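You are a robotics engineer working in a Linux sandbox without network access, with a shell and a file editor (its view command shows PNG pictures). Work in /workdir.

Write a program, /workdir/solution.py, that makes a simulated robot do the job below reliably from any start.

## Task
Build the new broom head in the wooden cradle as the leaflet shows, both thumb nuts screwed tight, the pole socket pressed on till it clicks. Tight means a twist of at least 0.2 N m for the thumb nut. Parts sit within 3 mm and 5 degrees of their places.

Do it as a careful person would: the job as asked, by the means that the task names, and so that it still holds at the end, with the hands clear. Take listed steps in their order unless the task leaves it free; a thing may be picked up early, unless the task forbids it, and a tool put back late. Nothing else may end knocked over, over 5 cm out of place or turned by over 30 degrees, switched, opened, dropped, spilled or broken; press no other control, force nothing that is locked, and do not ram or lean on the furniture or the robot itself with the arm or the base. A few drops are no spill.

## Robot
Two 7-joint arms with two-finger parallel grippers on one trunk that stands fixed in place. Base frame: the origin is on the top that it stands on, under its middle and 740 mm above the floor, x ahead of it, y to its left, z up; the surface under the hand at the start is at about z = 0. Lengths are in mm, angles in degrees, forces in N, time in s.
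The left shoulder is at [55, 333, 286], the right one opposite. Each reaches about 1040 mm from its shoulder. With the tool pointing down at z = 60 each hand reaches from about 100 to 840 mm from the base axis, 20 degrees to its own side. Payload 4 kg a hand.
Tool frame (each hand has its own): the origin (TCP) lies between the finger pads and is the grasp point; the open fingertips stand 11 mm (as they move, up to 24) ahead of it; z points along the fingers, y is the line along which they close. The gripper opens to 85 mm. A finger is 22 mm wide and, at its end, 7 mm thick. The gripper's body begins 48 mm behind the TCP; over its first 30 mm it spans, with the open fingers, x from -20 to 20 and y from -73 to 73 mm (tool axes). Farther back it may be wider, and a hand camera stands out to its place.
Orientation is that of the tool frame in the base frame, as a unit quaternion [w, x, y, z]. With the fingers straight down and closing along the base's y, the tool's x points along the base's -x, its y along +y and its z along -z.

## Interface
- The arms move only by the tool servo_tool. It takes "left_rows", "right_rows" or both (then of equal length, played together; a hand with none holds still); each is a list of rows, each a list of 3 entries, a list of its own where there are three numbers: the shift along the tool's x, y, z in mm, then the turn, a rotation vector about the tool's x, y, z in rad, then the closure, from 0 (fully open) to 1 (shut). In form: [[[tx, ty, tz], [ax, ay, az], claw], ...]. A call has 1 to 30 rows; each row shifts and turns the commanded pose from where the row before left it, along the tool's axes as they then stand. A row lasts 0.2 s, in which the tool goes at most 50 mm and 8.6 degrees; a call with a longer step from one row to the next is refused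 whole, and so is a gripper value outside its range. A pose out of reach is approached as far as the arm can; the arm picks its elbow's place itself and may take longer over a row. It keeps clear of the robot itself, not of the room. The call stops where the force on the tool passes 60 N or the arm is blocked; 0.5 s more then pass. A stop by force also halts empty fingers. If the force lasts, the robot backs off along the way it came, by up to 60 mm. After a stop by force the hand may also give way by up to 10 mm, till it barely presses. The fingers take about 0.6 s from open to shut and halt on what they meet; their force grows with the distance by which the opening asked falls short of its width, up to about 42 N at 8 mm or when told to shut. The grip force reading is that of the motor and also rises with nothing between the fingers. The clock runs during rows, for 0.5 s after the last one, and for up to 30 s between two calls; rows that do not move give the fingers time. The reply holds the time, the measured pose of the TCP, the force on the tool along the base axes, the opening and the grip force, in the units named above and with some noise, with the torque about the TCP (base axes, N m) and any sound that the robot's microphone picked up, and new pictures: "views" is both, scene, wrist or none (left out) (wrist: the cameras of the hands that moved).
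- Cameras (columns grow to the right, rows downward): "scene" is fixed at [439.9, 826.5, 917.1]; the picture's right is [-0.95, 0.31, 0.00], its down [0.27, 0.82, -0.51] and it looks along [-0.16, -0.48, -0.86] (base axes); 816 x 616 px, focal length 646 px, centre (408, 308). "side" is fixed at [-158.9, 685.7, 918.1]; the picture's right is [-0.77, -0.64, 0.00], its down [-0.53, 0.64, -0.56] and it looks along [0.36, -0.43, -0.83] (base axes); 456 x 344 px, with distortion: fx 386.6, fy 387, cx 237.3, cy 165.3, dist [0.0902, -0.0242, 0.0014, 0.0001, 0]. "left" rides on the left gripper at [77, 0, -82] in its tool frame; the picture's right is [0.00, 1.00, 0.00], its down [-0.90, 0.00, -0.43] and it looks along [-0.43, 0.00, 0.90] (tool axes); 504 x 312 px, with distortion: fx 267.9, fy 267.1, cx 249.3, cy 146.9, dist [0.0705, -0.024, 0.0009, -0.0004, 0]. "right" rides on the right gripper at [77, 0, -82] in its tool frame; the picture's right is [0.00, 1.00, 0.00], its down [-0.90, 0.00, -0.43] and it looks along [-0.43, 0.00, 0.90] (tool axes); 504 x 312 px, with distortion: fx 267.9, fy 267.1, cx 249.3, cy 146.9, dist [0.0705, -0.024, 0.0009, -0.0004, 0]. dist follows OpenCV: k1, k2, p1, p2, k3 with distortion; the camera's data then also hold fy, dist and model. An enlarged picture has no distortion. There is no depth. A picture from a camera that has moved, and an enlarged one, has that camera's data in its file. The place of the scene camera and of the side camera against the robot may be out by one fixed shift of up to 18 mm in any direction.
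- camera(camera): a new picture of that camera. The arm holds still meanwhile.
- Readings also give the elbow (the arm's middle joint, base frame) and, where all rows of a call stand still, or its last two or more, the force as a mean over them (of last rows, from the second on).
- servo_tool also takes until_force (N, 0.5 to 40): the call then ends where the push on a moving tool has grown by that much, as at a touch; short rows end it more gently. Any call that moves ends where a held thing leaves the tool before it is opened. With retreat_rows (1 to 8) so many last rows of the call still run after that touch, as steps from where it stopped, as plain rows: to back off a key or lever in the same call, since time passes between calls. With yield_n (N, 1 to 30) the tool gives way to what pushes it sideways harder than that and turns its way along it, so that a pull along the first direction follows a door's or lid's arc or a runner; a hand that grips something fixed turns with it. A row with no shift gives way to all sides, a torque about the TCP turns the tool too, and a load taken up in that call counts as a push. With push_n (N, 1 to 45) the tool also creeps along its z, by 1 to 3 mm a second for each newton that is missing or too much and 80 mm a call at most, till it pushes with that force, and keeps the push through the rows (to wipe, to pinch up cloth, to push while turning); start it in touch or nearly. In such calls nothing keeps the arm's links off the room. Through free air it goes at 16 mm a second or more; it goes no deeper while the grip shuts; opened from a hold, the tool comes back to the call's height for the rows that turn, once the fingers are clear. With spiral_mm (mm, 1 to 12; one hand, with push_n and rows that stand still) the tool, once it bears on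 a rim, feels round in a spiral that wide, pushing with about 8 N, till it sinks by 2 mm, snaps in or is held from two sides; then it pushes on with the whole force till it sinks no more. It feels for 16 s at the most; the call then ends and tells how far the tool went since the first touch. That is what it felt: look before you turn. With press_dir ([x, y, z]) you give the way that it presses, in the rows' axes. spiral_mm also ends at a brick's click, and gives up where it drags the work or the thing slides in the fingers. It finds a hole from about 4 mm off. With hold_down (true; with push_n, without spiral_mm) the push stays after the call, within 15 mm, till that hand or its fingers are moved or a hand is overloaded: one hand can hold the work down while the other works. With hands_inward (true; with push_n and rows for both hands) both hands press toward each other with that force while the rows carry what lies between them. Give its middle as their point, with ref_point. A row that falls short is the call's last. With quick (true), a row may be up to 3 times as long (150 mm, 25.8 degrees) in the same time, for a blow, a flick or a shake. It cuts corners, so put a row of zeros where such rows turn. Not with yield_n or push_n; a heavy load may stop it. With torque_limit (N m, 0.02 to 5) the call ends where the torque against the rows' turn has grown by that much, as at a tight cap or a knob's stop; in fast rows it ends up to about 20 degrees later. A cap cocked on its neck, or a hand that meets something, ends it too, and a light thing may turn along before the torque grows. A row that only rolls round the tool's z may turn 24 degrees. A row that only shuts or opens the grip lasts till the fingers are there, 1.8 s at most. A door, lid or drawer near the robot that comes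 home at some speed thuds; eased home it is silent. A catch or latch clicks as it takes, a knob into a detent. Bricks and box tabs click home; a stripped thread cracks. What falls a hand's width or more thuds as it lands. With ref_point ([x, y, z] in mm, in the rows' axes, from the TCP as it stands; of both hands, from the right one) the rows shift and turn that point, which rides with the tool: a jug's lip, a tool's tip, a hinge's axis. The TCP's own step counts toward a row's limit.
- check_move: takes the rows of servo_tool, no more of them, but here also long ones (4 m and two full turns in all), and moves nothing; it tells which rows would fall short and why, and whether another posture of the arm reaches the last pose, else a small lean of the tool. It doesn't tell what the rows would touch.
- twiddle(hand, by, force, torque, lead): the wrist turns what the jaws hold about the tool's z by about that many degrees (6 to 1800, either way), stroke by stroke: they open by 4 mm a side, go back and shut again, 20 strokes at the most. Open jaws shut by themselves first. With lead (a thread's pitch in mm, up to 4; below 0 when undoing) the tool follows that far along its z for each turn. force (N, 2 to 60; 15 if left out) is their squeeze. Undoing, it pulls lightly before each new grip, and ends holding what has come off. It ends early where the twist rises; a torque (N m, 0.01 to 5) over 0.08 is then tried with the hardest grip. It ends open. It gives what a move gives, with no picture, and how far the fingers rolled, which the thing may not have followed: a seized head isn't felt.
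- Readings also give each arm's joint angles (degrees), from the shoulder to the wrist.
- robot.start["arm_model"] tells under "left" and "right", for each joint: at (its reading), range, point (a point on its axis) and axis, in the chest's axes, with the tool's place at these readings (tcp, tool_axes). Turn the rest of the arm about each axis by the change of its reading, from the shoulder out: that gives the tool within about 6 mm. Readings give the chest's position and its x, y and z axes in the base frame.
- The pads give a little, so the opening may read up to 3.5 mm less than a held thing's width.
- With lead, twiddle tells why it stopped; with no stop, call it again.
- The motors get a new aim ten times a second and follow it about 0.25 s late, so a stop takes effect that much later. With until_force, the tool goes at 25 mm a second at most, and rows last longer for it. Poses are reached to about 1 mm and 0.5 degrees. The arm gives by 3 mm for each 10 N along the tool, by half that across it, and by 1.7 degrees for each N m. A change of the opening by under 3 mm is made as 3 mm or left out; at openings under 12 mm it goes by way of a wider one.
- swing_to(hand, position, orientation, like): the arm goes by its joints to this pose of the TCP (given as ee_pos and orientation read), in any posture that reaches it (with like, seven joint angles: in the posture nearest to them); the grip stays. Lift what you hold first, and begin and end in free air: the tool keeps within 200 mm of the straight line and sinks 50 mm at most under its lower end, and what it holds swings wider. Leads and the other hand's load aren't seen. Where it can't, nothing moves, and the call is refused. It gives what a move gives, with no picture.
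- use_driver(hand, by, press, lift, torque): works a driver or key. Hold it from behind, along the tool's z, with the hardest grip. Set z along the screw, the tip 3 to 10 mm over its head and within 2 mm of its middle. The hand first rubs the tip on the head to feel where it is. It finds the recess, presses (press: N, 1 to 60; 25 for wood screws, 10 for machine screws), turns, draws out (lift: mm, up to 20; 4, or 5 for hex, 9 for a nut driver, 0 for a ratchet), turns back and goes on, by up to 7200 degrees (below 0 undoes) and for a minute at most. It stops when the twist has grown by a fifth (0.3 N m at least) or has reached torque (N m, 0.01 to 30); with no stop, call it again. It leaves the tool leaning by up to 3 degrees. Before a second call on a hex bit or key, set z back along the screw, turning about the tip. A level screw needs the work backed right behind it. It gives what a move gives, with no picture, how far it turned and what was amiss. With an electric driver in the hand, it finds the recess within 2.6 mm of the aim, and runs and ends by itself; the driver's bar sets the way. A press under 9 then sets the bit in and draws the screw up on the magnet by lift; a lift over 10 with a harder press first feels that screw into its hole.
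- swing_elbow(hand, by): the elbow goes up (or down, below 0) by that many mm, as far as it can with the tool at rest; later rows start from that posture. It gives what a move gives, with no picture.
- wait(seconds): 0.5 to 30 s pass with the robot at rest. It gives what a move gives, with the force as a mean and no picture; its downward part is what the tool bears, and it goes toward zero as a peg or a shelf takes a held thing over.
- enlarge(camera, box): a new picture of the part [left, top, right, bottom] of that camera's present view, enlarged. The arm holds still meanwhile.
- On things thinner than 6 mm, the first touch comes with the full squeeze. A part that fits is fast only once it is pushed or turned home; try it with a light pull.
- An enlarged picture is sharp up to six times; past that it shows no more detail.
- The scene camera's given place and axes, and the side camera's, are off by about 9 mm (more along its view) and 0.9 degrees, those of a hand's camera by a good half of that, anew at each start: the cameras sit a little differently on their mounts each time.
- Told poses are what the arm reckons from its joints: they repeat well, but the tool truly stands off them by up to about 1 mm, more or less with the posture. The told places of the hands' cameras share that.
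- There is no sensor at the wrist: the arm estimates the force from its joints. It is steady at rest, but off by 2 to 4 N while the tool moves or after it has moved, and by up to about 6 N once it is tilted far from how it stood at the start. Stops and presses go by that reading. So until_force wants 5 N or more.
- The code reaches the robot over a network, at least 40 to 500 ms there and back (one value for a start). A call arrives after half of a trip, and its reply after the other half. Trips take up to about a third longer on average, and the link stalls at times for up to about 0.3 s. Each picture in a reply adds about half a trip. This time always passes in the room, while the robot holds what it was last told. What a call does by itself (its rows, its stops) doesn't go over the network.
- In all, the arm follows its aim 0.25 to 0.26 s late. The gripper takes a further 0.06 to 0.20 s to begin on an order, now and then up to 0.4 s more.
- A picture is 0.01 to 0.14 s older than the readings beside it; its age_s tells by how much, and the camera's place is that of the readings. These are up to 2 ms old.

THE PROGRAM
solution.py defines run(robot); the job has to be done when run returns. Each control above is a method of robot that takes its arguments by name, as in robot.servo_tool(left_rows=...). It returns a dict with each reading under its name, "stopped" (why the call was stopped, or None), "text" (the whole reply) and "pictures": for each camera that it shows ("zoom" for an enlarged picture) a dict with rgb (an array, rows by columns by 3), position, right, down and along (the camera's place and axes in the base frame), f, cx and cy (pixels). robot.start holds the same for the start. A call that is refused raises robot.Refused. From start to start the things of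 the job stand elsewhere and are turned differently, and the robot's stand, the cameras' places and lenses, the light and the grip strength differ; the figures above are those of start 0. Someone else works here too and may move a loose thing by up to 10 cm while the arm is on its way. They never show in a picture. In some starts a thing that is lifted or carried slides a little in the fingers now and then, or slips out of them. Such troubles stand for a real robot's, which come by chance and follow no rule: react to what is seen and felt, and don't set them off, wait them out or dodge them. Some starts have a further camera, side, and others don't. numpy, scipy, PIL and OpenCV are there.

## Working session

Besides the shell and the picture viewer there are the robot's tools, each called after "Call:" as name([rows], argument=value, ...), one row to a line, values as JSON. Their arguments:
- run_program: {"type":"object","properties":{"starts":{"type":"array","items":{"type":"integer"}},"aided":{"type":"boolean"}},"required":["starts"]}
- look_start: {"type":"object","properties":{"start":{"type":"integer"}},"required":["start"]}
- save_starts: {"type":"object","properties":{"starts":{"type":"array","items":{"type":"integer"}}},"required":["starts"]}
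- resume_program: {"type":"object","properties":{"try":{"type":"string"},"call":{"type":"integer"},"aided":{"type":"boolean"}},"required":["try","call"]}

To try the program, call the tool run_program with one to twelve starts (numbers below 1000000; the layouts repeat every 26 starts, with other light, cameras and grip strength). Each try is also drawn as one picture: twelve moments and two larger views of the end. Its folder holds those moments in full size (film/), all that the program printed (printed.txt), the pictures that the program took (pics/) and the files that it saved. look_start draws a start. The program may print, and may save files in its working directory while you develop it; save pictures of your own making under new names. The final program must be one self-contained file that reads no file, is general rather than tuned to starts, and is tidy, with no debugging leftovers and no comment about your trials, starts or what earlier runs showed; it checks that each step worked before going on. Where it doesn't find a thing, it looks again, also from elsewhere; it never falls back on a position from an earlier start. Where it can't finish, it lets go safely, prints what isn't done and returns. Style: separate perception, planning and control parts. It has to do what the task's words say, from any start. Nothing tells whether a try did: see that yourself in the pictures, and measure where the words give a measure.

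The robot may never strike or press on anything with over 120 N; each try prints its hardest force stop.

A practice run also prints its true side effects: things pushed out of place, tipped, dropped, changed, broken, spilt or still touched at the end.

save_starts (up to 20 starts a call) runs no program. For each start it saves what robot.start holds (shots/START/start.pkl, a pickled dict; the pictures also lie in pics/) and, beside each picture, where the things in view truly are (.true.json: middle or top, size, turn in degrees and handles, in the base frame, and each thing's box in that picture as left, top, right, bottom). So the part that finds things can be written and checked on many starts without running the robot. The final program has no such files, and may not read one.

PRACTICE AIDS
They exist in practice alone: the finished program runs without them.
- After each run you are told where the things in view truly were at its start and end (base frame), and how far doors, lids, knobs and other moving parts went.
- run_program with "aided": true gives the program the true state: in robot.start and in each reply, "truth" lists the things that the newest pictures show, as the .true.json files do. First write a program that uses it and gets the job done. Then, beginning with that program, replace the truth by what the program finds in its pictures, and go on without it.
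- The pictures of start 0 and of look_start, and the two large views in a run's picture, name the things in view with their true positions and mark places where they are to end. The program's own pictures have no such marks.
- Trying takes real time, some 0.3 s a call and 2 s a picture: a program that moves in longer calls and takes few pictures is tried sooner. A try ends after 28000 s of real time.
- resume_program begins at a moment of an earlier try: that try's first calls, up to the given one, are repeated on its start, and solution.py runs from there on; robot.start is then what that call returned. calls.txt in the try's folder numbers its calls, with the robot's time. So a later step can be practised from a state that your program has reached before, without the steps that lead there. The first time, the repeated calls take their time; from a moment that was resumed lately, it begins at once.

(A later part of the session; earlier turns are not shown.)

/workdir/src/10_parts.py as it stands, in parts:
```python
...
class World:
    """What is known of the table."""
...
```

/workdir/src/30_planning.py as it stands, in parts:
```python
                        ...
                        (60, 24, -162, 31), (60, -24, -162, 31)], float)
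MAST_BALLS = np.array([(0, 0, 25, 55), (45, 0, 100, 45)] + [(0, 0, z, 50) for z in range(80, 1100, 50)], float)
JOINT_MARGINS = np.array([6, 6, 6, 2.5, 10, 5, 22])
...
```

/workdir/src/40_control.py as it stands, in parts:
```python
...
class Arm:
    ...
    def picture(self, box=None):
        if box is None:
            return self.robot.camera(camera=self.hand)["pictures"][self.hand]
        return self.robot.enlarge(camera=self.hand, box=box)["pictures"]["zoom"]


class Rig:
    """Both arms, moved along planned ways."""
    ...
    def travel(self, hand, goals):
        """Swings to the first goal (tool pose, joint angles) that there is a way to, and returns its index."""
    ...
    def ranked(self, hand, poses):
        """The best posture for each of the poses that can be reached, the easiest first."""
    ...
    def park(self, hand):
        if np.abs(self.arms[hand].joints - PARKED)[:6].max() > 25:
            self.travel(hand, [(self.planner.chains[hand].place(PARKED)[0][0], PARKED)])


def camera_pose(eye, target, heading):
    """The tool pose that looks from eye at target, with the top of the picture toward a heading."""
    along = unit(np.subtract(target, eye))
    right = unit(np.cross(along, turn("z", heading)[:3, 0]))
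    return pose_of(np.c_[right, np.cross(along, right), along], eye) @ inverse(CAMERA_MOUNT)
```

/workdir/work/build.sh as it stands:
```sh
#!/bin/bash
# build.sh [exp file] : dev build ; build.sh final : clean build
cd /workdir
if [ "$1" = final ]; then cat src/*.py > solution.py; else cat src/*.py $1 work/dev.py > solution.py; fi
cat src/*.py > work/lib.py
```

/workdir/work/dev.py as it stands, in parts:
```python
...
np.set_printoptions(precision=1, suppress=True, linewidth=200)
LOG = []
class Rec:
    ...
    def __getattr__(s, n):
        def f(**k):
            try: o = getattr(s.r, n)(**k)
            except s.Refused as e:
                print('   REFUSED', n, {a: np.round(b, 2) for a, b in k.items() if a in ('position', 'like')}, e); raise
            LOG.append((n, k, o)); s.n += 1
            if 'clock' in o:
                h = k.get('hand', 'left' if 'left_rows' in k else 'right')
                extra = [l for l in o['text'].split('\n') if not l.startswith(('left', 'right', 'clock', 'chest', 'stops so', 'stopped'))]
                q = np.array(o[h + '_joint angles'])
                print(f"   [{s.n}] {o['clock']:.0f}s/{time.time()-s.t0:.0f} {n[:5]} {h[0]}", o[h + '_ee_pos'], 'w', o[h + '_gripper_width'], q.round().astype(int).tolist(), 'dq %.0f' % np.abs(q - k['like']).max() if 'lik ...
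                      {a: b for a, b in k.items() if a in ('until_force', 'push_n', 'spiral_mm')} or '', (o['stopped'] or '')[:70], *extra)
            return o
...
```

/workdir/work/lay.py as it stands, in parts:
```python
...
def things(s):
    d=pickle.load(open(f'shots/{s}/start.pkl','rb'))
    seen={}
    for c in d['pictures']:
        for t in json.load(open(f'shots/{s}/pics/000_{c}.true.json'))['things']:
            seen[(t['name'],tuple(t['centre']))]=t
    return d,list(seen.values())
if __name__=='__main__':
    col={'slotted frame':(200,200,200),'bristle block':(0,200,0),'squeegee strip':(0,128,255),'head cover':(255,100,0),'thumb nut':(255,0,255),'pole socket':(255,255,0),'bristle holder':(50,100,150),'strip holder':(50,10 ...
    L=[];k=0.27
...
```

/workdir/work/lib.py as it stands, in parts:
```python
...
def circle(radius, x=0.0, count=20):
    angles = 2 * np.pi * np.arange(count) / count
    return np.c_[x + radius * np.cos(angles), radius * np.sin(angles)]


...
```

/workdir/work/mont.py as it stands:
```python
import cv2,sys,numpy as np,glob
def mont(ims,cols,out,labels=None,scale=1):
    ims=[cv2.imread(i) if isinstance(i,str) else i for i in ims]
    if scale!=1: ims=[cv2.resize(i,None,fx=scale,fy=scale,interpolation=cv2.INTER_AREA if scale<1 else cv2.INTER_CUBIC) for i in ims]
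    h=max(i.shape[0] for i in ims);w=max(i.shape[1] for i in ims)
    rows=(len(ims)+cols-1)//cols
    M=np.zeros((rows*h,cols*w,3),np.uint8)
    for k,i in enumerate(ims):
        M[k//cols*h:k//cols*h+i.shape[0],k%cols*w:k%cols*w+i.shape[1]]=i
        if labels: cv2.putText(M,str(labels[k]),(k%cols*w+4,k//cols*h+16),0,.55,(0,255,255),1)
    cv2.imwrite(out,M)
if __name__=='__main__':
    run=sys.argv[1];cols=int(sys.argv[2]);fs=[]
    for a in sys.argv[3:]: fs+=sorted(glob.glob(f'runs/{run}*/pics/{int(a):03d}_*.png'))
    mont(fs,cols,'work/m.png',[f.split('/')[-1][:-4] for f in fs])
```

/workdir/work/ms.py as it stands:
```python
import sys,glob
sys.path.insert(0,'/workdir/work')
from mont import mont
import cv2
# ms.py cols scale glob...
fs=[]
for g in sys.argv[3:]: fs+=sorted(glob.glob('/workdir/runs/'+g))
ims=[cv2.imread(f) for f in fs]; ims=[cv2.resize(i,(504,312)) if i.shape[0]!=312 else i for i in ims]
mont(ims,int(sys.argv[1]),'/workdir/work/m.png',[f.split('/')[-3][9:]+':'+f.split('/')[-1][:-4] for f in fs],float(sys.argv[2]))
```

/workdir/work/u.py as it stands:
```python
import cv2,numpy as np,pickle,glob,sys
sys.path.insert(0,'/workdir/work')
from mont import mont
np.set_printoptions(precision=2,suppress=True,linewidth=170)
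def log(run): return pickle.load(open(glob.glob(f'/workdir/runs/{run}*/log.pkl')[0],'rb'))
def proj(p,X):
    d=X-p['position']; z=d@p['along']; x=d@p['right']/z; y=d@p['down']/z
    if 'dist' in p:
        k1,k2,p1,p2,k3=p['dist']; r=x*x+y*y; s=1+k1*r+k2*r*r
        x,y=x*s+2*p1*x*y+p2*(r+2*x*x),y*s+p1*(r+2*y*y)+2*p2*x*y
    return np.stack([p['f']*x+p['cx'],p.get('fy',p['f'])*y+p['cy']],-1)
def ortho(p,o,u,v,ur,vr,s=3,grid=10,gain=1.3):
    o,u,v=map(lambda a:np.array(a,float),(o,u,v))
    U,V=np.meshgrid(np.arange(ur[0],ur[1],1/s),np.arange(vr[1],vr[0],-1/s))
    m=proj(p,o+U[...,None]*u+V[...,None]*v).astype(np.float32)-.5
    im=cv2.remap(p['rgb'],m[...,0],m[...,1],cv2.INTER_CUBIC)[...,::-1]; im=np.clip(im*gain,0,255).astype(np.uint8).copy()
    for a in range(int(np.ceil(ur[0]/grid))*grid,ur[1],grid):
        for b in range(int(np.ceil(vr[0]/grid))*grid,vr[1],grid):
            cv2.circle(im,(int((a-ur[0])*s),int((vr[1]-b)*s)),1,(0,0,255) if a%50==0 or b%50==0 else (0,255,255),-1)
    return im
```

View /workdir/work/m.png

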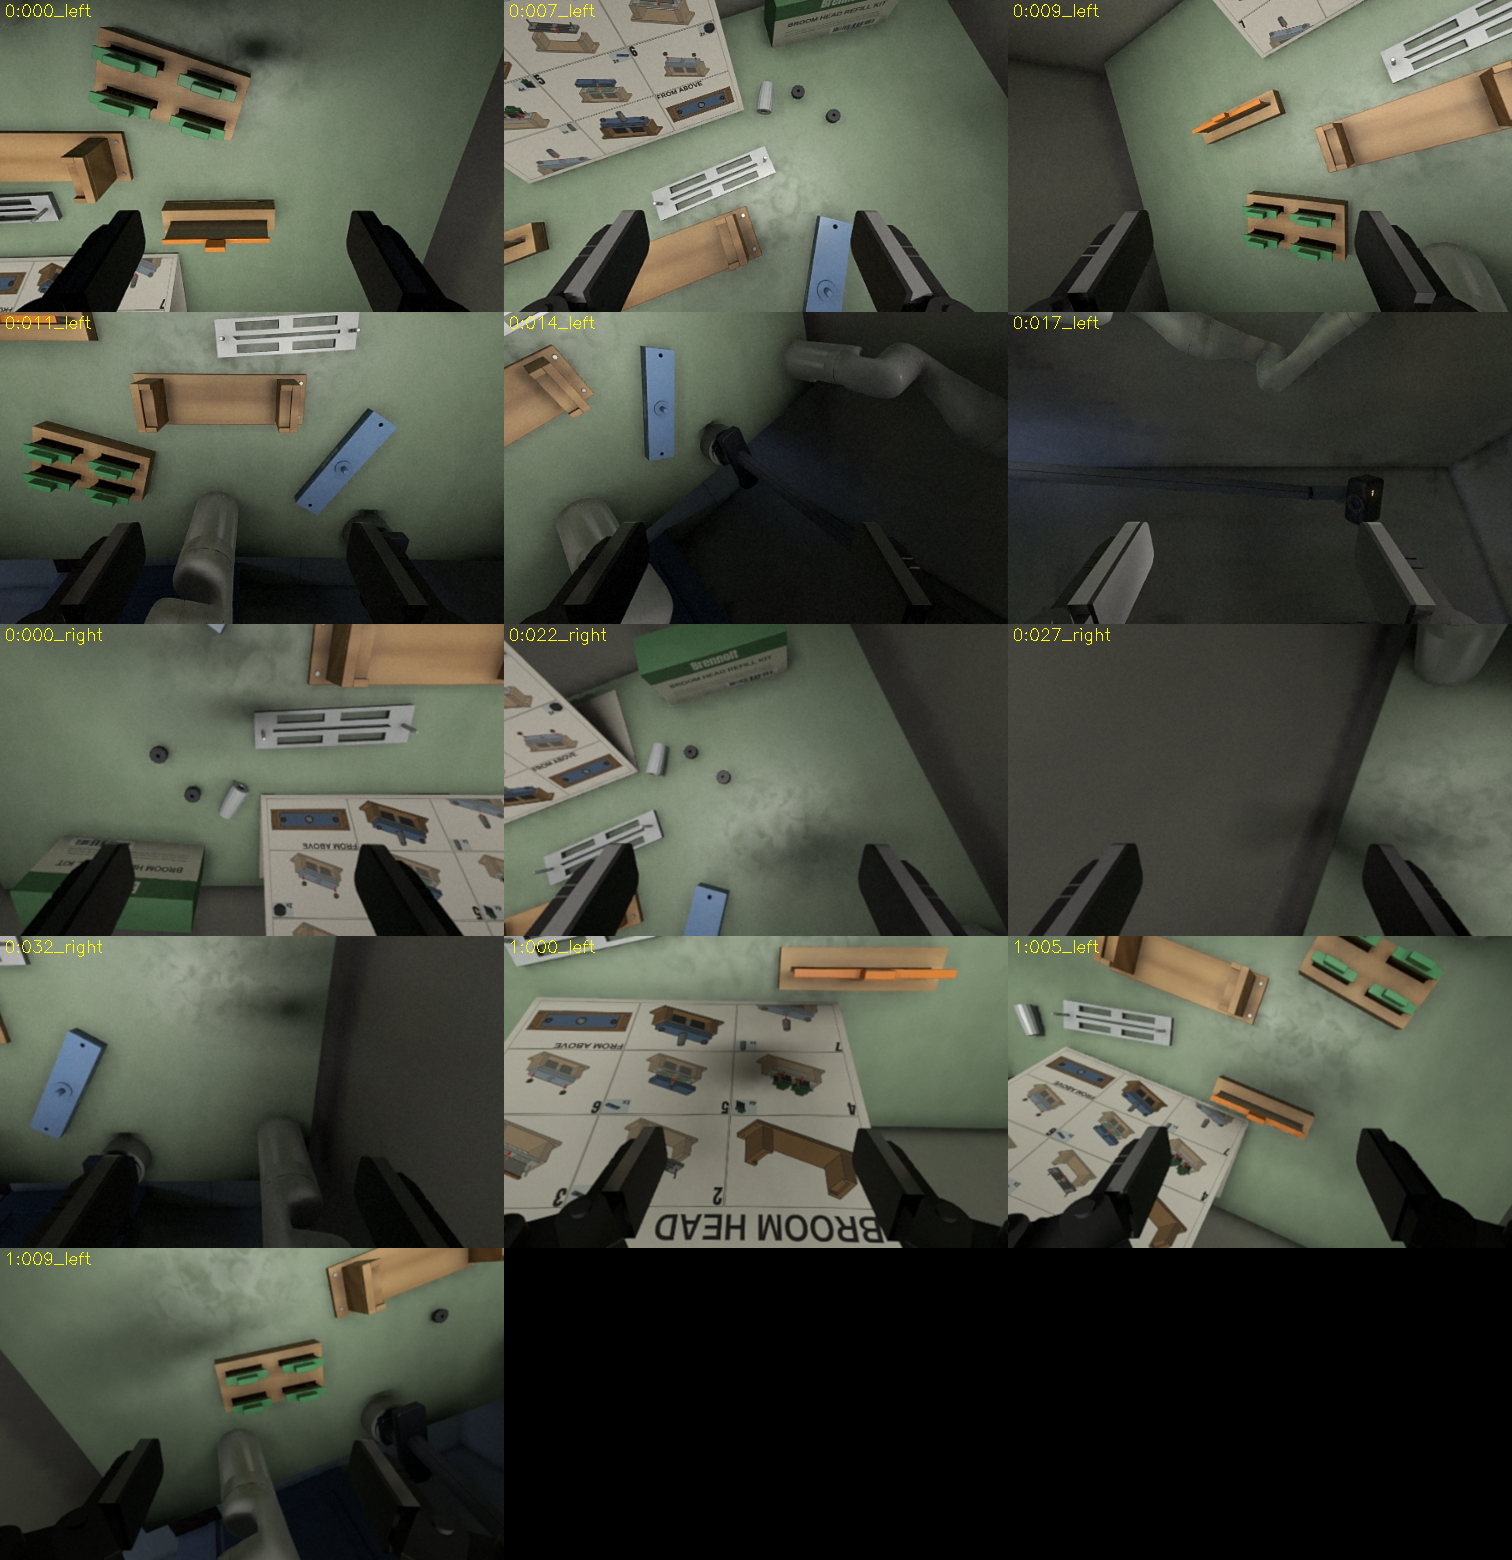

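```bash
cd /workdir; python3 - <<'E'
import sys; sys.path.insert(0,'/workdir/work')
from u import *
L=log('008_start0')
P=[o['pictures']['left'] for n,k,o in L if n=='camera' and k['camera']=='left']
def ray(p,u,v):
    x=cv2.undistortPoints(np.array([[[u,v]]],float),np.array([[p['f'],0,p['cx']],[0,p['fy'],p['cy']],[0,0,1]]),np.array(p['dist']))[0,0]
    d=x[0]*np.array(p['right'])+x[1]*np.array(p['down'])+p['along'];o=np.array(p['position']);return o-d*o[1]/d[1]
for uv in [(0,155),(0,168),(150,162),(150,176),(303,175),(303,187),(340,165),(375,165),(375,208),(340,208)]: print(uv,ray(P[4],*uv))
for uv in [(212,130),(240,150),(300,192),(380,248)]: print(uv,ray(P[3],*uv))
ims=[ortho(p,(0,0,0),(1,0,0),(0,0,1),(-300,200),(-20,1100),s=.7,grid=50,gain=4) for p in P[3:5]]
L=log('008_start1');p=[o['pictures']['left'] for n,k,o in L if n=='camera' and k['camera']=='left'][-1]
ims.append(ortho(p,(0,0,0),(1,0,0),(0,0,1),(-300,200),(-20,1100),s=.7,grid=50,gain=4))
p=[o['pictures']['right'] for n,k,o in L if n=='camera' and k['camera']=='right'][-1]
ims.append(ortho(p,(0,0,0),(1,0,0),(0,0,1),(-300,200),(-20,1100),s=.7,grid=50,gain=4))
cv2.imwrite('work/m.png',np.hstack(ims))
for s in range(20):
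    d=pickle.load(open(f'shots/{s}/start.pkl','rb'));print(s,d['pictures']['scene']['position'],d['pictures'].get('side',{}).get('position'))
E
```

```text
(0, 155) [-30.09   0.   193.99]
(0, 168) [-88.43  -0.   154.84]
(150, 162) [-66.     0.   419.29]
(150, 176) [-144.9     0.    400.23]
(303, 175) [-148.92    0.    736.73]
(303, 187) [-242.6     0.    761.48]
(340, 165) [-87.41   0.   798.76]
(375, 165) [-87.8    0.   873.68]
(375, 208) [-502.06   -0.   1087.62]
(340, 208) [-496.87    0.    959.69]
(212, 130) [-20.69   0.   -12.55]
(240, 150) [-37.67   0.   102.01]
(300, 192) [-61.12   0.   292.04]
(380, 248) [-81.45   0.   462.6 ]
0 [439.9 826.5 917.1] [-158.9  685.7  918.1]
1 [ -1.1 318.4 947.7] [ -38.8 -249.7 1071.8]
2 [-106.3 -206.9 1178.9] [320.8 718.6 983.4]
3 [-546.8 1029.7 1042.7] [ -28.5   18.9 1039.7]
4 [ 505.8  317.9 1103.9] [-118.7  377.  1437.3]
5 [-210.7 -557.8  888.7] [-144.4  154.9 1420.6]
6 [-235.2 -688.8  669.1] [  29.5   54.4 1044.3]
7 [  13.8 -447.4  910.1] [   5.9  143.2 1000.5]
8 [ -49.4 -367.8  754.5] [ 103.   116.1 1050.8]
9 [ -10.3 -346.2  789.8] [-130.5  341.3 1366.9]
10 [-369.   990.2  989.1] [  52.6   65.2 1107.6]
11 [ 387.4 -691.6  778.5] [  93.7  -42.5 1060.5]
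12 [-270.3  526.8 1136.8] [  79.2    7.8 1083.6]
13 [-261.4  459.3 1177. ] [ 550.3  -21.5 1377.9]
14 [395.6 479.2 776.9] [  93.8  -35.3 1034. ]
15 [ -96.  -573.1  822.8] [ 102.7   58.3 1038.6]
16 [-382.3  917.6  707. ] [-200.3  488.6 1075.5]
17 [-181.5  886.6 1214.9] [ 435.4  366.1 1064.2]
18 [-79.1  -3.7 781.8] [ 370.1  161.2 1406.1]
19 [ 383.1 -568.9  811.9] [  -9.7  -74.4 1008. ]
```

View /workdir/work/m.png

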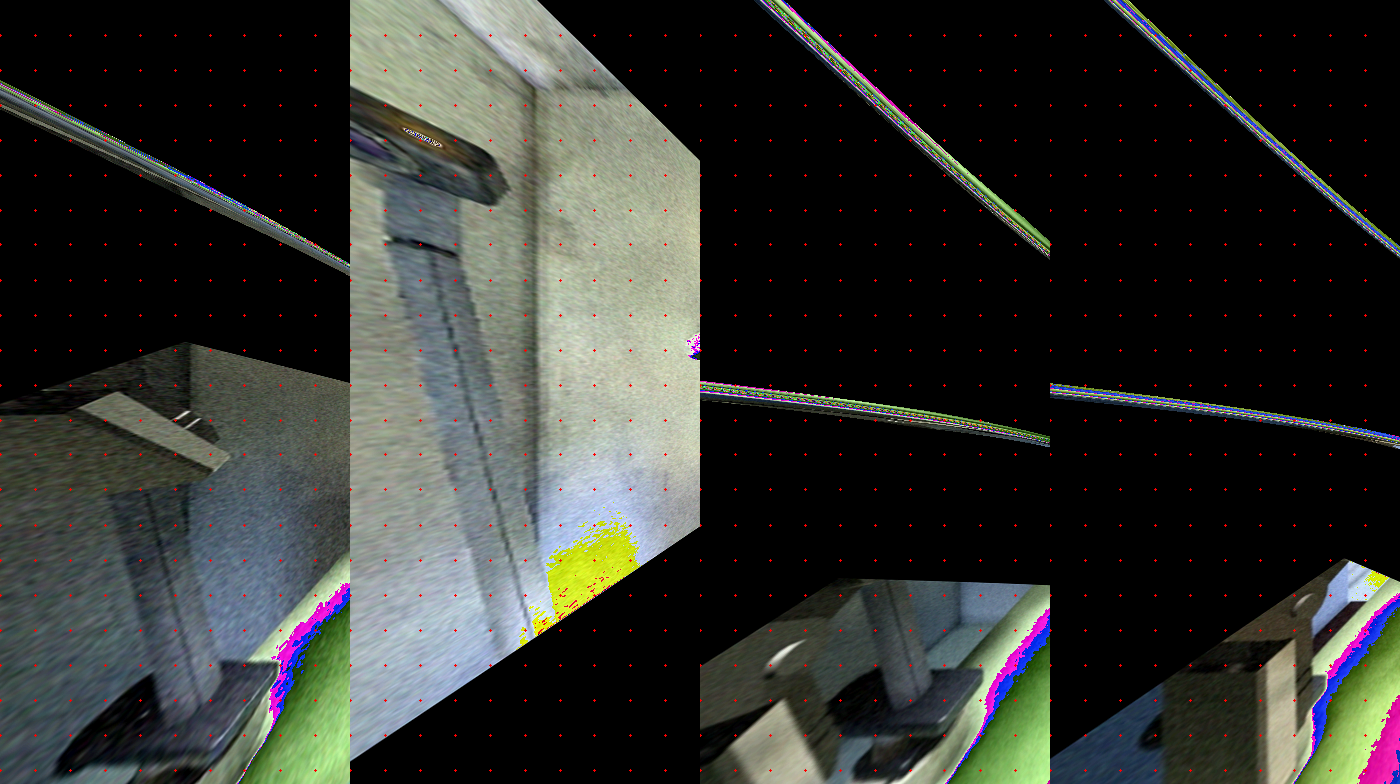

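```bash
cd /workdir; cat > /tmp/c.py <<'E'
import sys; sys.path.insert(0,'/workdir/work')
from u import *
from lay import things
probes={'slotted frame':[(x,y,12) for x in(-95,95) for y in(-15,15)],'bristle block':[(0,0,85)],'squeegee strip':[(0,0,85)],'head cover':[(x,y,27) for x in(-60,60) for y in(-8,8)],'thumb nut':[(0,6,14),(0,-6,14)],'pole socket':[(0,0,25)],'bristle holder':[(x,0,36) for x in(-60,0,60)],'leaflet':[(x,-96*(1-z/265),z) for x in (-200,-70,70,200) for z in (15,90,170)],'refill carton':[(x,0,120) for x in(-80,0,80)]}
col={'slotted frame':(200,200,200),'bristle block':(0,200,0),'squeegee strip':(0,128,255),'head cover':(255,100,0),'thumb nut':(255,0,255),'pole socket':(255,255,0),'bristle holder':(50,100,150),'leaflet':(255,255,255),'refill carton':(0,100,0),'table':(0,255,255)}
im=np.zeros((900,1600,3),np.uint8)
for s in range(20):
    d,T=things(s)
    for c in('left','right'):
        p=d['pictures'][c];I=cv2.GaussianBlur(p['rgb'].astype(np.float32),(0,0),1)+3;Lg=np.log(I)
        F=np.stack([Lg[...,0]-Lg[...,1],Lg[...,2]-Lg[...,1],Lg.mean(-1)],-1)
        f=F.reshape(-1,3);g=f[(f[:,0]<-.05)&(f[:,1]<-.05)&(f[:,2]>3.8)&(f[:,0]>-.4)];m=np.median(g,0)
        print(s,c,m,np.exp(m[2]).round(),g.std(0),len(g)*100//len(f))
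        pts=[('table',x-m) for x in g[np.random.randint(len(g),size=20)]]
        for t in T:
            if t['name'] not in probes: continue
            a=np.radians(t['yaw']);R=np.array([[np.cos(a),-np.sin(a),0],[np.sin(a),np.cos(a),0],[0,0,1]]);X=np.array(probes[t['name']])@R.T+[*t['centre'][:2],0]
            if ((X-p['position'])@p['along']).min()<50: continue
            for u,v in proj(p,X):
                if 5<u<499 and 5<v<(205 if abs(u-250)>100 else 305): pts.append((t['name'],F[int(v),int(u)]-m))
        for n,x in pts:
            cv2.circle(im,(int(350+x[0]*400),int(450-x[1]*400)),2,col[n],-1);cv2.circle(im,(int(1150+x[0]*400),int(350-x[2]*200)),2,col[n],-1)
for k in np.arange(-1,1.3,.2):
    cv2.putText(im,'%.1f'%k,(int(340+k*400),890),0,.4,(255,255,255));cv2.putText(im,'%.1f'%k,(0,int(453-k*400)),0,.4,(255,255,255));cv2.putText(im,'%.1f'%k,(int(1140+k*400),870),0,.4,(255,255,255));cv2.putText(im,'%.1f'%(2*k),(1560,int(353-k*400)),0,.4,(255,255,255))
cv2.imwrite('work/m.png',im)
E
python3 /tmp/c.py
```

```text
0 left [-0.11 -0.2   4.66] 105.0 [0.03 0.03 0.24] 64
0 right [-0.1  -0.19  4.67] 106.0 [0.05 0.04 0.18] 55
1 left [-0.12 -0.21  4.79] 120.0 [0.02 0.03 0.18] 27
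1 right [-0.09 -0.23  4.82] 124.0 [0.06 0.05 0.2 ] 46
2 left [-0.17 -0.14  4.56] 95.0 [0.03 0.03 0.24] 67
2 right [-0.14 -0.14  4.69] 109.0 [0.03 0.03 0.19] 57
3 left [-0.09 -0.26  4.62] 101.0 [0.02 0.02 0.15] 32
3 right [-0.09 -0.24  4.65] 105.0 [0.06 0.05 0.18] 48
4 left [-0.15 -0.15  4.56] 95.0 [0.04 0.03 0.26] 60
4 right [-0.13 -0.13  4.8 ] 122.0 [0.05 0.04 0.21] 53
5 left [-0.18 -0.14  4.61] 101.0 [0.04 0.04 0.22] 64
5 right [-0.11 -0.15  4.67] 106.0 [0.06 0.05 0.21] 42
6 left [-0.16 -0.11  4.72] 112.0 [0.03 0.03 0.22] 47
6 right [-0.15 -0.1   4.55] 94.0 [0.05 0.04 0.22] 48
7 left [-0.1  -0.15  4.97] 144.0 [0.02 0.03 0.21] 34
7 right [-0.09 -0.17  4.85] 128.0 [0.07 0.06 0.23] 46
8 left [-0.14 -0.16  4.75] 115.0 [0.03 0.02 0.21] 61
8 right [-0.17 -0.14  4.69] 109.0 [0.03 0.03 0.18] 55
9 left [-0.07 -0.2   4.64] 104.0 [0.01 0.02 0.18] 38
9 right [-0.07 -0.21  4.73] 113.0 [0.05 0.04 0.19] 42
10 left [-0.15 -0.15  4.8 ] 121.0 [0.05 0.03 0.22] 51
10 right [-0.19 -0.12  4.85] 128.0 [0.03 0.03 0.21] 48
11 left [-0.1  -0.17  4.86] 129.0 [0.03 0.03 0.18] 44
11 right [-0.11 -0.14  5.04] 155.0 [0.05 0.04 0.21] 45
12 left [-0.13 -0.16  5.01] 150.0 [0.03 0.03 0.23] 34
12 right [-0.1  -0.2   4.74] 114.0 [0.07 0.06 0.21] 47
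13 left [-0.13 -0.11  4.75] 115.0 [0.03 0.03 0.18] 40
13 right [-0.15 -0.1   4.81] 123.0 [0.04 0.03 0.22] 52
14 left [-0.15 -0.14  4.68] 108.0 [0.03 0.03 0.21] 45
14 right [-0.29 -0.42  4.34] 77.0 [0.1  0.08 0.27] 5
15 left [-0.16 -0.15  4.81] 123.0 [0.03 0.03 0.2 ] 48
15 right [-0.1  -0.2   4.61] 100.0 [0.05 0.04 0.19] 50
16 left [-0.14 -0.17  4.46] 86.0 [0.04 0.03 0.37] 57
16 right [-0.13 -0.2   4.64] 103.0 [0.04 0.04 0.17] 46
17 left [-0.2  -0.14  4.61] 101.0 [0.04 0.03 0.24] 60
17 right [-0.14 -0.18  4.68] 108.0 [0.03 0.03 0.19] 55
18 left [-0.11 -0.18  4.74] 114.0 [0.04 0.03 0.17] 43
18 right [-0.12 -0.14  4.7 ] 110.0 [0.05 0.05 0.22] 48
19 left [-0.15 -0.16  4.71] 111.0 [0.03 0.03 0.23] 42
19 right [-0.11 -0.18  4.94] 139.0 [0.08 0.06 0.25] 39
```

View /workdir/work/m.png

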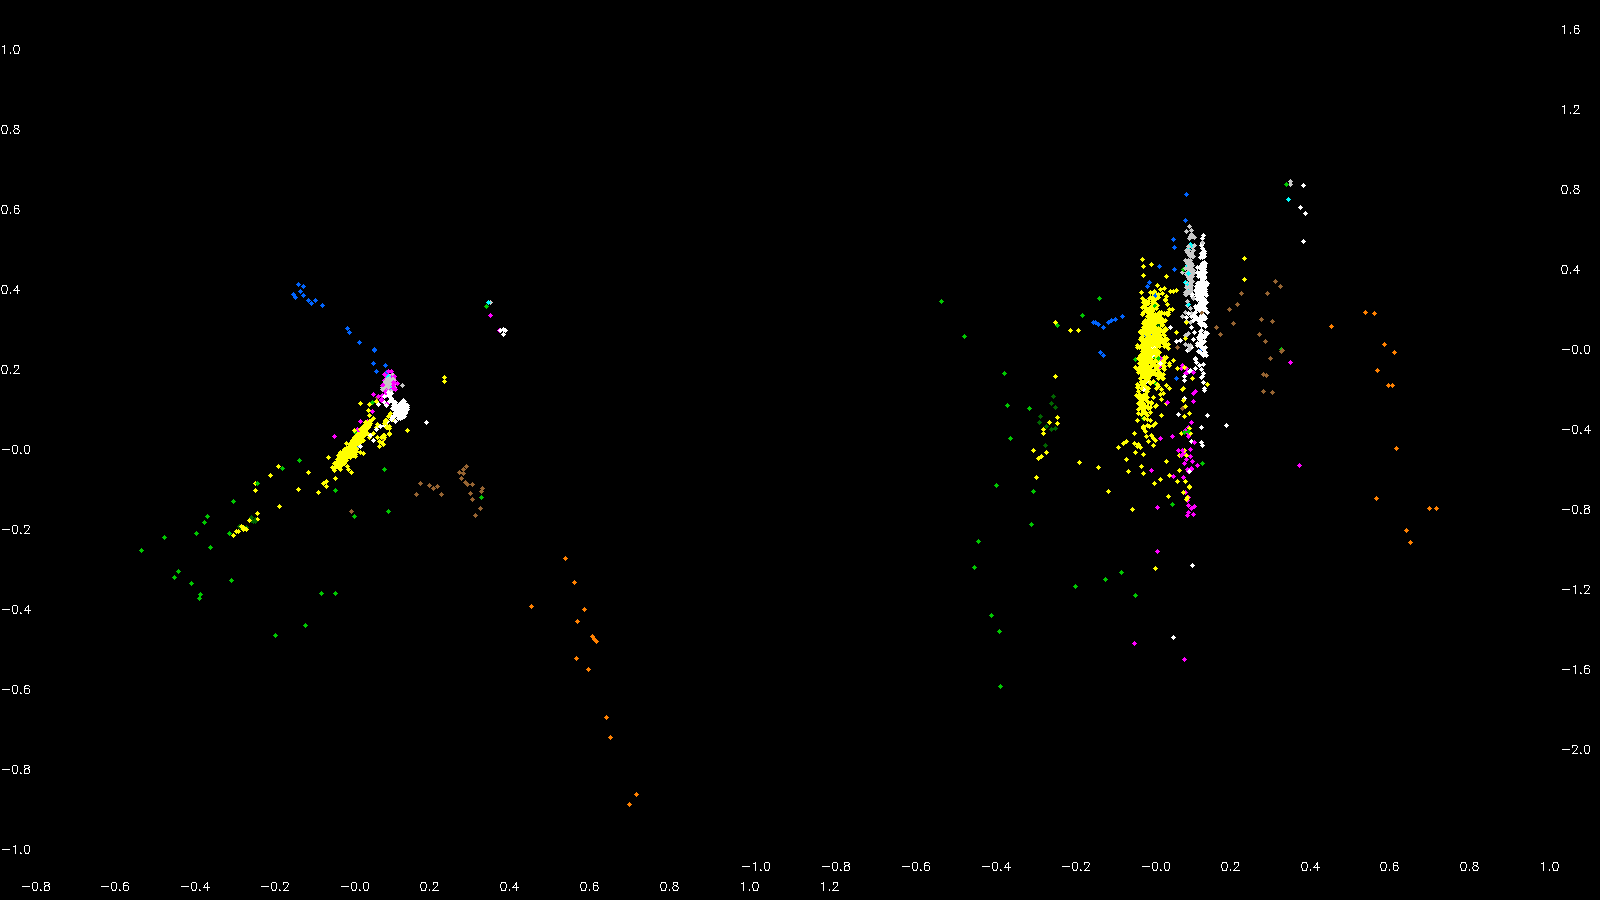

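```bash
cd /workdir; python3 - <<'E'
import re
p='src/30_planning.py';s=open(p).read()
s=s.replace("MAST_BALLS = np.array([(0, 0, 25, 55), (45, 0, 100, 45)] + [(0, 0, z, 50) for z in range(80, 1100, 50)], float)",
"MAST_BALLS = np.r_[[(0, 0, 25, 52), (45, 0, 100, 38), (-200, 0, 860, 80)],\n                   np.linspace((-10, 0, 90, 42), (-200, 0, 820, 36), 18)]")
open(p,'w').write(s)
E
cat > work/exp_survey.py <<'E'
def run(robot):
    world = World(robot.start); rig = Rig(robot, world)
    rig.park('right')
    for hand, s in (('left', 1), ('right', -1)):
        for eye, target in [((340, 130*s, 520), (450, 100*s, 0)), ((340, 230*s, 520), (370, 490*s, 0)), ((400, 230*s, 500), (200, 260*s, 0))]:
            try:
                rig.travel(hand, rig.ranked(hand, [camera_pose(eye, target, h) for h in (0, 20, -20, 160, 180, 200)])); rig.arms[hand].picture()
            except Trouble as e: print(e)
        if hand == 'left': rig.park('left')
E
sed -i "s/if 'clock' in o:/if 'clock' in o and VERBOSE:/; s/^LOG = \[\]/LOG = []; VERBOSE = globals().get('VERBOSE', 1)/" work/dev.py; sed -i '1i VERBOSE = 0' work/exp_survey.py; work/build.sh work/exp_survey.py
```

```text
(no output)
```

Call:
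run_program(starts=[2,3,4,5,8,12,13,16,17,19], aided=true)

```text
start 2: the program ran to its end; ended at 29 s after 16 calls; force stops 0; side effects: none; picture: runs/009_start2/film.png
truly, at the start (base frame, mm): slotted frame middle [399.0, 386.0, 25.0], turned -94.0 degrees; bristle block middle [201.0, 627.0, 50.0], turned -83.0 degrees; bristle block middle [257.0, 634.0, 50.0], turned -83.0 degrees; bristle block middle [214.0, 528.0, 50.0], turned -83.0 degrees; bristle block middle [269.0, 535.0, 50.0], turned -83.0 degrees; squeegee strip middle [352.0, 682.0, 50.0], turned -85.0 degrees; head cover middle [234.0, 47.0, 23.0], turned 3.0 degrees; thumb nut middle [385.0, 228.0, 8.0], turned 76.0 degrees; thumb nut middle [183.0, 141.0, 8.0], turned 31.0 degrees; pole socket middle [398.0, 161.0, 15.0], turned 78.0 degrees; bristle holder middle [235.0, 581.0, 18.0], turned -83.0 degrees; leaflet middle [611.0, 228.0, 133.0], turned -92.0 degrees; strip holder middle [351.0, 682.0, 15.0], turned -85.0 degrees; refill carton middle [660.0, -130.0, 60.0], turned -96.0 degrees
truly, at the end (base frame, mm): slotted frame middle [399.0, 386.0, 25.0], turned -94.0 degrees; bristle block middle [201.0, 627.0, 50.0], turned -83.0 degrees; bristle block middle [257.0, 634.0, 50.0], turned -83.0 degrees; bristle block middle [214.0, 528.0, 50.0], turned -83.0 degrees; bristle block middle [269.0, 535.0, 50.0], turned -83.0 degrees; squeegee strip middle [352.0, 682.0, 50.0], turned -85.0 degrees; head cover middle [234.0, 47.0, 23.0], turned 3.0 degrees; thumb nut middle [385.0, 228.0, 8.0], turned 76.0 degrees; thumb nut middle [183.0, 141.0, 8.0], turned 31.0 degrees; pole socket middle [398.0, 161.0, 15.0], turned 78.0 degrees

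start 3: the program ran to its end; ended at 31 s after 14 calls; force stops 0; side effects: none; picture: runs/009_start3/film.png
truly, at the start (base frame, mm): slotted frame middle [424.0, -114.0, 25.0], turned -117.0 degrees; bristle block middle [279.0, 275.0, 50.0], turned -95.0 degrees; bristle block middle [335.0, 269.0, 50.0], turned -95.0 degrees; bristle block middle [270.0, 175.0, 50.0], turned -95.0 degrees; bristle block middle [326.0, 170.0, 50.0], turned -95.0 degrees; squeegee strip middle [434.0, 190.0, 50.0], turned -90.0 degrees; head cover middle [240.0, -370.0, 23.0], turned -81.0 degrees; thumb nut middle [373.0, -558.0, 8.0], turned 110.0 degrees; thumb nut middle [571.0, -350.0, 8.0], turned -178.0 degrees; pole socket middle [362.0, -336.0, 15.0], turned -150.0 degrees; leaflet middle [625.0, -70.0, 133.0], turned -89.0 degrees; strip holder middle [433.0, 190.0, 15.0], turned -90.0 degrees; refill carton middle [660.0, -530.0, 60.0], turned -96.0 degrees; bristle holder middle [303.0, 222.0, 18.0], turned -95.0 degrees
truly, at the end (base frame, mm): slotted frame middle [424.0, -114.0, 25.0], turned -117.0 degrees; bristle block middle [279.0, 275.0, 50.0], turned -95.0 degrees; bristle block middle [335.0, 269.0, 50.0], turned -95.0 degrees; bristle block middle [270.0, 175.0, 50.0], turned -95.0 degrees; bristle block middle [326.0, 170.0, 50.0], turned -95.0 degrees; squeegee strip middle [434.0, 190.0, 50.0], turned -90.0 degrees; head cover middle [240.0, -370.0, 23.0], turned -81.0 degrees; thumb nut middle [373.0, -558.0, 8.0], turned 110.0 degrees; thumb nut middle [571.0, -350.0, 8.0], turned -178.0 degrees; pole socket middle [362.0, -336.0, 15.0], turned -150.0 degrees

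start 4: the program ran to its end; ended at 30 s after 16 calls; force stops 0; side effects: none; picture: runs/009_start4/film.png
truly, at the start (base frame, mm): slotted frame middle [238.0, -13.0, 25.0], turned -149.0 degrees; bristle block middle [194.0, 626.0, 50.0], turned -115.0 degrees; bristle block middle [245.0, 602.0, 50.0], turned -115.0 degrees; bristle block middle [152.0, 536.0, 50.0], turned -115.0 degrees; bristle block middle [203.0, 512.0, 50.0], turned -115.0 degrees; squeegee strip middle [356.0, 556.0, 50.0], turned -102.0 degrees; head cover middle [362.0, -198.0, 23.0], turned -178.0 degrees; thumb nut middle [508.0, -25.0, 8.0], turned -67.0 degrees; thumb nut middle [420.0, 181.0, 8.0], turned -28.0 degrees; pole socket middle [356.0, 156.0, 15.0], turned -116.0 degrees; bristle holder middle [199.0, 569.0, 18.0], turned -115.0 degrees; leaflet middle [563.0, 313.0, 133.0], turned -91.0 degrees; refill carton middle [610.0, -180.0, 60.0], turned -96.0 degrees; strip holder middle [355.0, 556.0, 15.0], turned -102.0 degrees
truly, at the end (base frame, mm): slotted frame middle [238.0, -13.0, 25.0], turned -149.0 degrees; bristle block middle [194.0, 626.0, 50.0], turned -115.0 degrees; bristle block middle [245.0, 602.0, 50.0], turned -115.0 degrees; bristle block middle [152.0, 536.0, 50.0], turned -115.0 degrees; bristle block middle [203.0, 512.0, 50.0], turned -115.0 degrees; squeegee strip middle [356.0, 556.0, 50.0], turned -102.0 degrees; head cover middle [362.0, -198.0, 23.0], turned -178.0 degrees; thumb nut middle [508.0, -25.0, 8.0], turned -67.0 degrees; thumb nut middle [420.0, 181.0, 8.0], turned -28.0 degrees; pole socket middle [356.0, 156.0, 15.0], turned -116.0 degrees

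start 5: the program ran to its end; ended at 28 s after 14 calls; force stops 0; side effects: none; picture: runs/009_start5/film.png
truly, at the start (base frame, mm): slotted frame middle [422.0, -2.0, 25.0], turned -73.0 degrees; bristle block middle [201.0, 273.0, 50.0], turned -101.0 degrees; bristle block middle [256.0, 262.0, 50.0], turned -101.0 degrees; bristle block middle [183.0, 174.0, 50.0], turned -101.0 degrees; bristle block middle [238.0, 164.0, 50.0], turned -101.0 degrees; squeegee strip middle [443.0, 258.0, 50.0], turned -86.0 degrees; head cover middle [224.0, -371.0, 23.0], turned 133.0 degrees; thumb nut middle [399.0, -258.0, 8.0], turned -50.0 degrees; thumb nut middle [404.0, -205.0, 8.0], turned 65.0 degrees; pole socket middle [487.0, -494.0, 15.0], turned -176.0 degrees; leaflet middle [604.0, -90.0, 133.0], turned -92.0 degrees; strip holder middle [442.0, 258.0, 15.0], turned -86.0 degrees; bristle holder middle [219.0, 218.0, 18.0], turned -101.0 degrees; refill carton middle [660.0, -530.0, 60.0], turned -96.0 degrees
truly, at the end (base frame, mm): slotted frame middle [422.0, -2.0, 25.0], turned -73.0 degrees; bristle block middle [201.0, 273.0, 50.0], turned -101.0 degrees; bristle block middle [256.0, 262.0, 50.0], turned -101.0 degrees; bristle block middle [183.0, 174.0, 50.0], turned -101.0 degrees; bristle block middle [238.0, 164.0, 50.0], turned -101.0 degrees; squeegee strip middle [443.0, 258.0, 50.0], turned -86.0 degrees; head cover middle [224.0, -371.0, 23.0], turned 133.0 degrees; thumb nut middle [399.0, -258.0, 8.0], turned -50.0 degrees; thumb nut middle [404.0, -205.0, 8.0], turned 65.0 degrees; pole socket middle [487.0, -494.0, 15.0], turned -176.0 degrees

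start 8: the program ran to its end; ended at 27 s after 15 calls; force stops 0; side effects: none; picture: runs/009_start8/film.png
truly, at the start (base frame, mm): slotted frame middle [428.0, 258.0, 25.0], turned 64.0 degrees; bristle block middle [176.0, 472.0, 50.0], turned -101.0 degrees; bristle block middle [231.0, 461.0, 50.0], turned -101.0 degrees; bristle block middle [156.0, 374.0, 50.0], turned -101.0 degrees; bristle block middle [211.0, 363.0, 50.0], turned -101.0 degrees; squeegee strip middle [324.0, 572.0, 50.0], turned -91.0 degrees; head cover middle [150.0, 79.0, 23.0], turned -67.0 degrees; thumb nut middle [417.0, 105.0, 8.0], turned -128.0 degrees; thumb nut middle [291.0, 11.0, 8.0], turned -88.0 degrees; pole socket middle [223.0, -134.0, 15.0], turned -132.0 degrees; strip holder middle [323.0, 572.0, 15.0], turned -91.0 degrees; leaflet middle [624.0, 210.0, 133.0], turned -90.0 degrees; bristle holder middle [194.0, 418.0, 18.0], turned -101.0 degrees
truly, at the end (base frame, mm): slotted frame middle [428.0, 258.0, 25.0], turned 64.0 degrees; bristle block middle [176.0, 472.0, 50.0], turned -101.0 degrees; bristle block middle [231.0, 461.0, 50.0], turned -101.0 degrees; bristle block middle [156.0, 374.0, 50.0], turned -101.0 degrees; bristle block middle [211.0, 363.0, 50.0], turned -101.0 degrees; squeegee strip middle [324.0, 572.0, 50.0], turned -91.0 degrees; head cover middle [150.0, 79.0, 23.0], turned -67.0 degrees; thumb nut middle [417.0, 105.0, 8.0], turned -128.0 degrees; thumb nut middle [291.0, 11.0, 8.0], turned -88.0 degrees; pole socket middle [223.0, -134.0, 15.0], turned -132.0 degrees

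start 12: the program ran to its end; ended at 34 s after 15 calls; force stops 0; side effects: none; picture: runs/009_start12/film.png
truly, at the start (base frame, mm): slotted frame middle [449.0, -102.0, 25.0], turned 95.0 degrees; bristle block middle [182.0, 191.0, 50.0], turned -122.0 degrees; bristle block middle [230.0, 161.0, 50.0], turned -122.0 degrees; bristle block middle [129.0, 106.0, 50.0], turned -122.0 degrees; bristle block middle [177.0, 76.0, 50.0], turned -122.0 degrees; squeegee strip middle [438.0, 156.0, 50.0], turned -106.0 degrees; head cover middle [410.0, -429.0, 23.0], turned 115.0 degrees; thumb nut middle [218.0, -104.0, 8.0], turned 104.0 degrees; thumb nut middle [487.0, -262.0, 8.0], turned -43.0 degrees; pole socket middle [360.0, -261.0, 15.0], turned -142.0 degrees; leaflet middle [627.0, -22.0, 133.0], turned -91.0 degrees; strip holder middle [437.0, 157.0, 15.0], turned -106.0 degrees; refill carton middle [660.0, -480.0, 60.0], turned -96.0 degrees
truly, at the end (base frame, mm): slotted frame middle [449.0, -102.0, 25.0], turned 95.0 degrees; bristle block middle [182.0, 191.0, 50.0], turned -122.0 degrees; bristle block middle [230.0, 161.0, 50.0], turned -122.0 degrees; bristle block middle [129.0, 106.0, 50.0], turned -122.0 degrees; bristle block middle [177.0, 76.0, 50.0], turned -122.0 degrees; squeegee strip middle [438.0, 156.0, 50.0], turned -106.0 degrees; head cover middle [410.0, -429.0, 23.0], turned 115.0 degrees; thumb nut middle [218.0, -104.0, 8.0], turned 104.0 degrees; thumb nut middle [487.0, -262.0, 8.0], turned -43.0 degrees; pole socket middle [360.0, -261.0, 15.0], turned -142.0 degrees

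start 13: the program ran to its end; ended at 30 s after 15 calls; force stops 0; side effects: none; picture: runs/009_start13/film.png
truly, at the start (base frame, mm): slotted frame middle [438.0, -44.0, 25.0], turned -82.0 degrees; bristle block middle [121.0, 177.0, 50.0], turned -52.0 degrees; bristle block middle [164.0, 212.0, 50.0], turned -52.0 degrees; bristle block middle [183.0, 98.0, 50.0], turned -52.0 degrees; bristle block middle [227.0, 133.0, 50.0], turned -52.0 degrees; squeegee strip middle [379.0, 215.0, 50.0], turned -101.0 degrees; head cover middle [216.0, -466.0, 23.0], turned -170.0 degrees; thumb nut middle [210.0, -278.0, 8.0], turned 25.0 degrees; thumb nut middle [401.0, -349.0, 8.0], turned -93.0 degrees; pole socket middle [289.0, -377.0, 15.0], turned 163.0 degrees; leaflet middle [612.0, -41.0, 133.0], turned -86.0 degrees; refill carton middle [660.0, -530.0, 60.0], turned -96.0 degrees; strip holder middle [378.0, 215.0, 15.0], turned -101.0 degrees
truly, at the end (base frame, mm): slotted frame middle [438.0, -44.0, 25.0], turned -82.0 degrees; bristle block middle [121.0, 177.0, 50.0], turned -52.0 degrees; bristle block middle [164.0, 212.0, 50.0], turned -52.0 degrees; bristle block middle [183.0, 98.0, 50.0], turned -52.0 degrees; bristle block middle [227.0, 133.0, 50.0], turned -52.0 degrees; squeegee strip middle [379.0, 215.0, 50.0], turned -101.0 degrees; head cover middle [216.0, -466.0, 23.0], turned -170.0 degrees; thumb nut middle [210.0, -278.0, 8.0], turned 25.0 degrees; thumb nut middle [401.0, -349.0, 8.0], turned -93.0 degrees; pole socket middle [289.0, -377.0, 15.0], turned 163.0 degrees

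start 16: the program ran to its end; ended at 30 s after 16 calls; force stops 0; side effects: none; picture: runs/009_start16/film.png
truly, at the start (base frame, mm): slotted frame middle [313.0, 194.0, 25.0], turned -92.0 degrees; bristle block middle [56.0, 571.0, 50.0], turned -55.0 degrees; bristle block middle [101.0, 604.0, 50.0], turned -55.0 degrees; bristle block middle [113.0, 490.0, 50.0], turned -55.0 degrees; bristle block middle [159.0, 522.0, 50.0], turned -55.0 degrees; squeegee strip middle [310.0, 463.0, 50.0], turned -101.0 degrees; head cover middle [145.0, -17.0, 23.0], turned 119.0 degrees; thumb nut middle [281.0, -174.0, 8.0], turned -24.0 degrees; thumb nut middle [68.0, 241.0, 8.0], turned 2.0 degrees; pole socket middle [113.0, -186.0, 15.0], turned -115.0 degrees; leaflet middle [518.0, 196.0, 133.0], turned -88.0 degrees; bristle holder middle [107.0, 547.0, 18.0], turned -55.0 degrees; refill carton middle [560.0, -230.0, 60.0], turned -96.0 degrees
truly, at the end (base frame, mm): slotted frame middle [313.0, 194.0, 25.0], turned -92.0 degrees; bristle block middle [56.0, 571.0, 50.0], turned -55.0 degrees; bristle block middle [101.0, 604.0, 50.0], turned -55.0 degrees; bristle block middle [113.0, 490.0, 50.0], turned -55.0 degrees; bristle block middle [159.0, 522.0, 50.0], turned -55.0 degrees; squeegee strip middle [310.0, 463.0, 50.0], turned -101.0 degrees; head cover middle [145.0, -17.0, 23.0], turned 119.0 degrees; thumb nut middle [281.0, -174.0, 8.0], turned -24.0 degrees; thumb nut middle [68.0, 241.0, 8.0], turned 2.0 degrees; pole socket middle [113.0, -186.0, 15.0], turned -115.0 degrees; refill carton middle [560.0, -230.0, 60.0], turned -96.0 degrees

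start 17: the program ran to its end; ended at 29 s after 15 calls; force stops 0; side effects: none; picture: runs/009_start17/film.png
truly, at the start (base frame, mm): slotted frame middle [417.0, 179.0, 25.0], turned -94.0 degrees; bristle block middle [173.0, 562.0, 50.0], turned -82.0 degrees; bristle block middle [228.0, 570.0, 50.0], turned -82.0 degrees; bristle block middle [187.0, 463.0, 50.0], turned -82.0 degrees; bristle block middle [243.0, 471.0, 50.0], turned -82.0 degrees; squeegee strip middle [391.0, 552.0, 50.0], turned -80.0 degrees; head cover middle [103.0, -136.0, 23.0], turned 13.0 degrees; thumb nut middle [268.0, -53.0, 8.0], turned 18.0 degrees; thumb nut middle [399.0, 17.0, 8.0], turned 152.0 degrees; pole socket middle [115.0, 75.0, 15.0], turned -47.0 degrees; strip holder middle [390.0, 552.0, 15.0], turned -80.0 degrees; bristle holder middle [208.0, 516.0, 18.0], turned -82.0 degrees; leaflet middle [595.0, 286.0, 133.0], turned -88.0 degrees
truly, at the end (base frame, mm): slotted frame middle [417.0, 179.0, 25.0], turned -94.0 degrees; bristle block middle [173.0, 562.0, 50.0], turned -82.0 degrees; bristle block middle [228.0, 570.0, 50.0], turned -82.0 degrees; bristle block middle [187.0, 463.0, 50.0], turned -82.0 degrees; bristle block middle [243.0, 471.0, 50.0], turned -82.0 degrees; squeegee strip middle [391.0, 552.0, 50.0], turned -80.0 degrees; head cover middle [103.0, -136.0, 23.0], turned 13.0 degrees; thumb nut middle [268.0, -53.0, 8.0], turned 18.0 degrees; thumb nut middle [399.0, 17.0, 8.0], turned 152.0 degrees; pole socket middle [115.0, 75.0, 15.0], turned -47.0 degrees

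start 19: the program ran to its end; ended at 34 s after 14 calls; force stops 0; side effects: none; picture: runs/009_start19/film.png
truly, at the start (base frame, mm): slotted frame middle [375.0, -56.0, 25.0], turned -103.0 degrees; bristle block middle [237.0, 333.0, 50.0], turned -119.0 degrees; bristle block middle [286.0, 306.0, 50.0], turned -119.0 degrees; bristle block middle [189.0, 245.0, 50.0], turned -119.0 degrees; bristle block middle [238.0, 218.0, 50.0], turned -119.0 degrees; squeegee strip middle [387.0, 245.0, 50.0], turned -88.0 degrees; head cover middle [251.0, -339.0, 23.0], turned 174.0 degrees; thumb nut middle [65.0, -66.0, 8.0], turned 132.0 degrees; thumb nut middle [393.0, -246.0, 8.0], turned 83.0 degrees; pole socket middle [297.0, -221.0, 14.0], turned -146.0 degrees; leaflet middle [566.0, -37.0, 133.0], turned -93.0 degrees; strip holder middle [386.0, 245.0, 15.0], turned -88.0 degrees; bristle holder middle [237.0, 276.0, 18.0], turned -119.0 degrees
truly, at the end (base frame, mm): slotted frame middle [375.0, -56.0, 25.0], turned -103.0 degrees; bristle block middle [237.0, 333.0, 50.0], turned -119.0 degrees; bristle block middle [286.0, 306.0, 50.0], turned -119.0 degrees; bristle block middle [189.0, 245.0, 50.0], turned -119.0 degrees; bristle block middle [238.0, 218.0, 50.0], turned -119.0 degrees; squeegee strip middle [387.0, 245.0, 50.0], turned -88.0 degrees; head cover middle [251.0, -339.0, 23.0], turned 174.0 degrees; thumb nut middle [65.0, -66.0, 8.0], turned 132.0 degrees; thumb nut middle [393.0, -246.0, 8.0], turned 83.0 degrees; pole socket middle [297.0, -221.0, 14.0], turned -146.0 degrees
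```

```bash
cd /workdir
python3 work/ms.py 4 .8 '009_start16/pics/*_left.png' '009_start16/pics/*_right.png' '009_start19/pics/*_left.png' '009_start19/pics/*_right.png'
```

```text
(no output)
```

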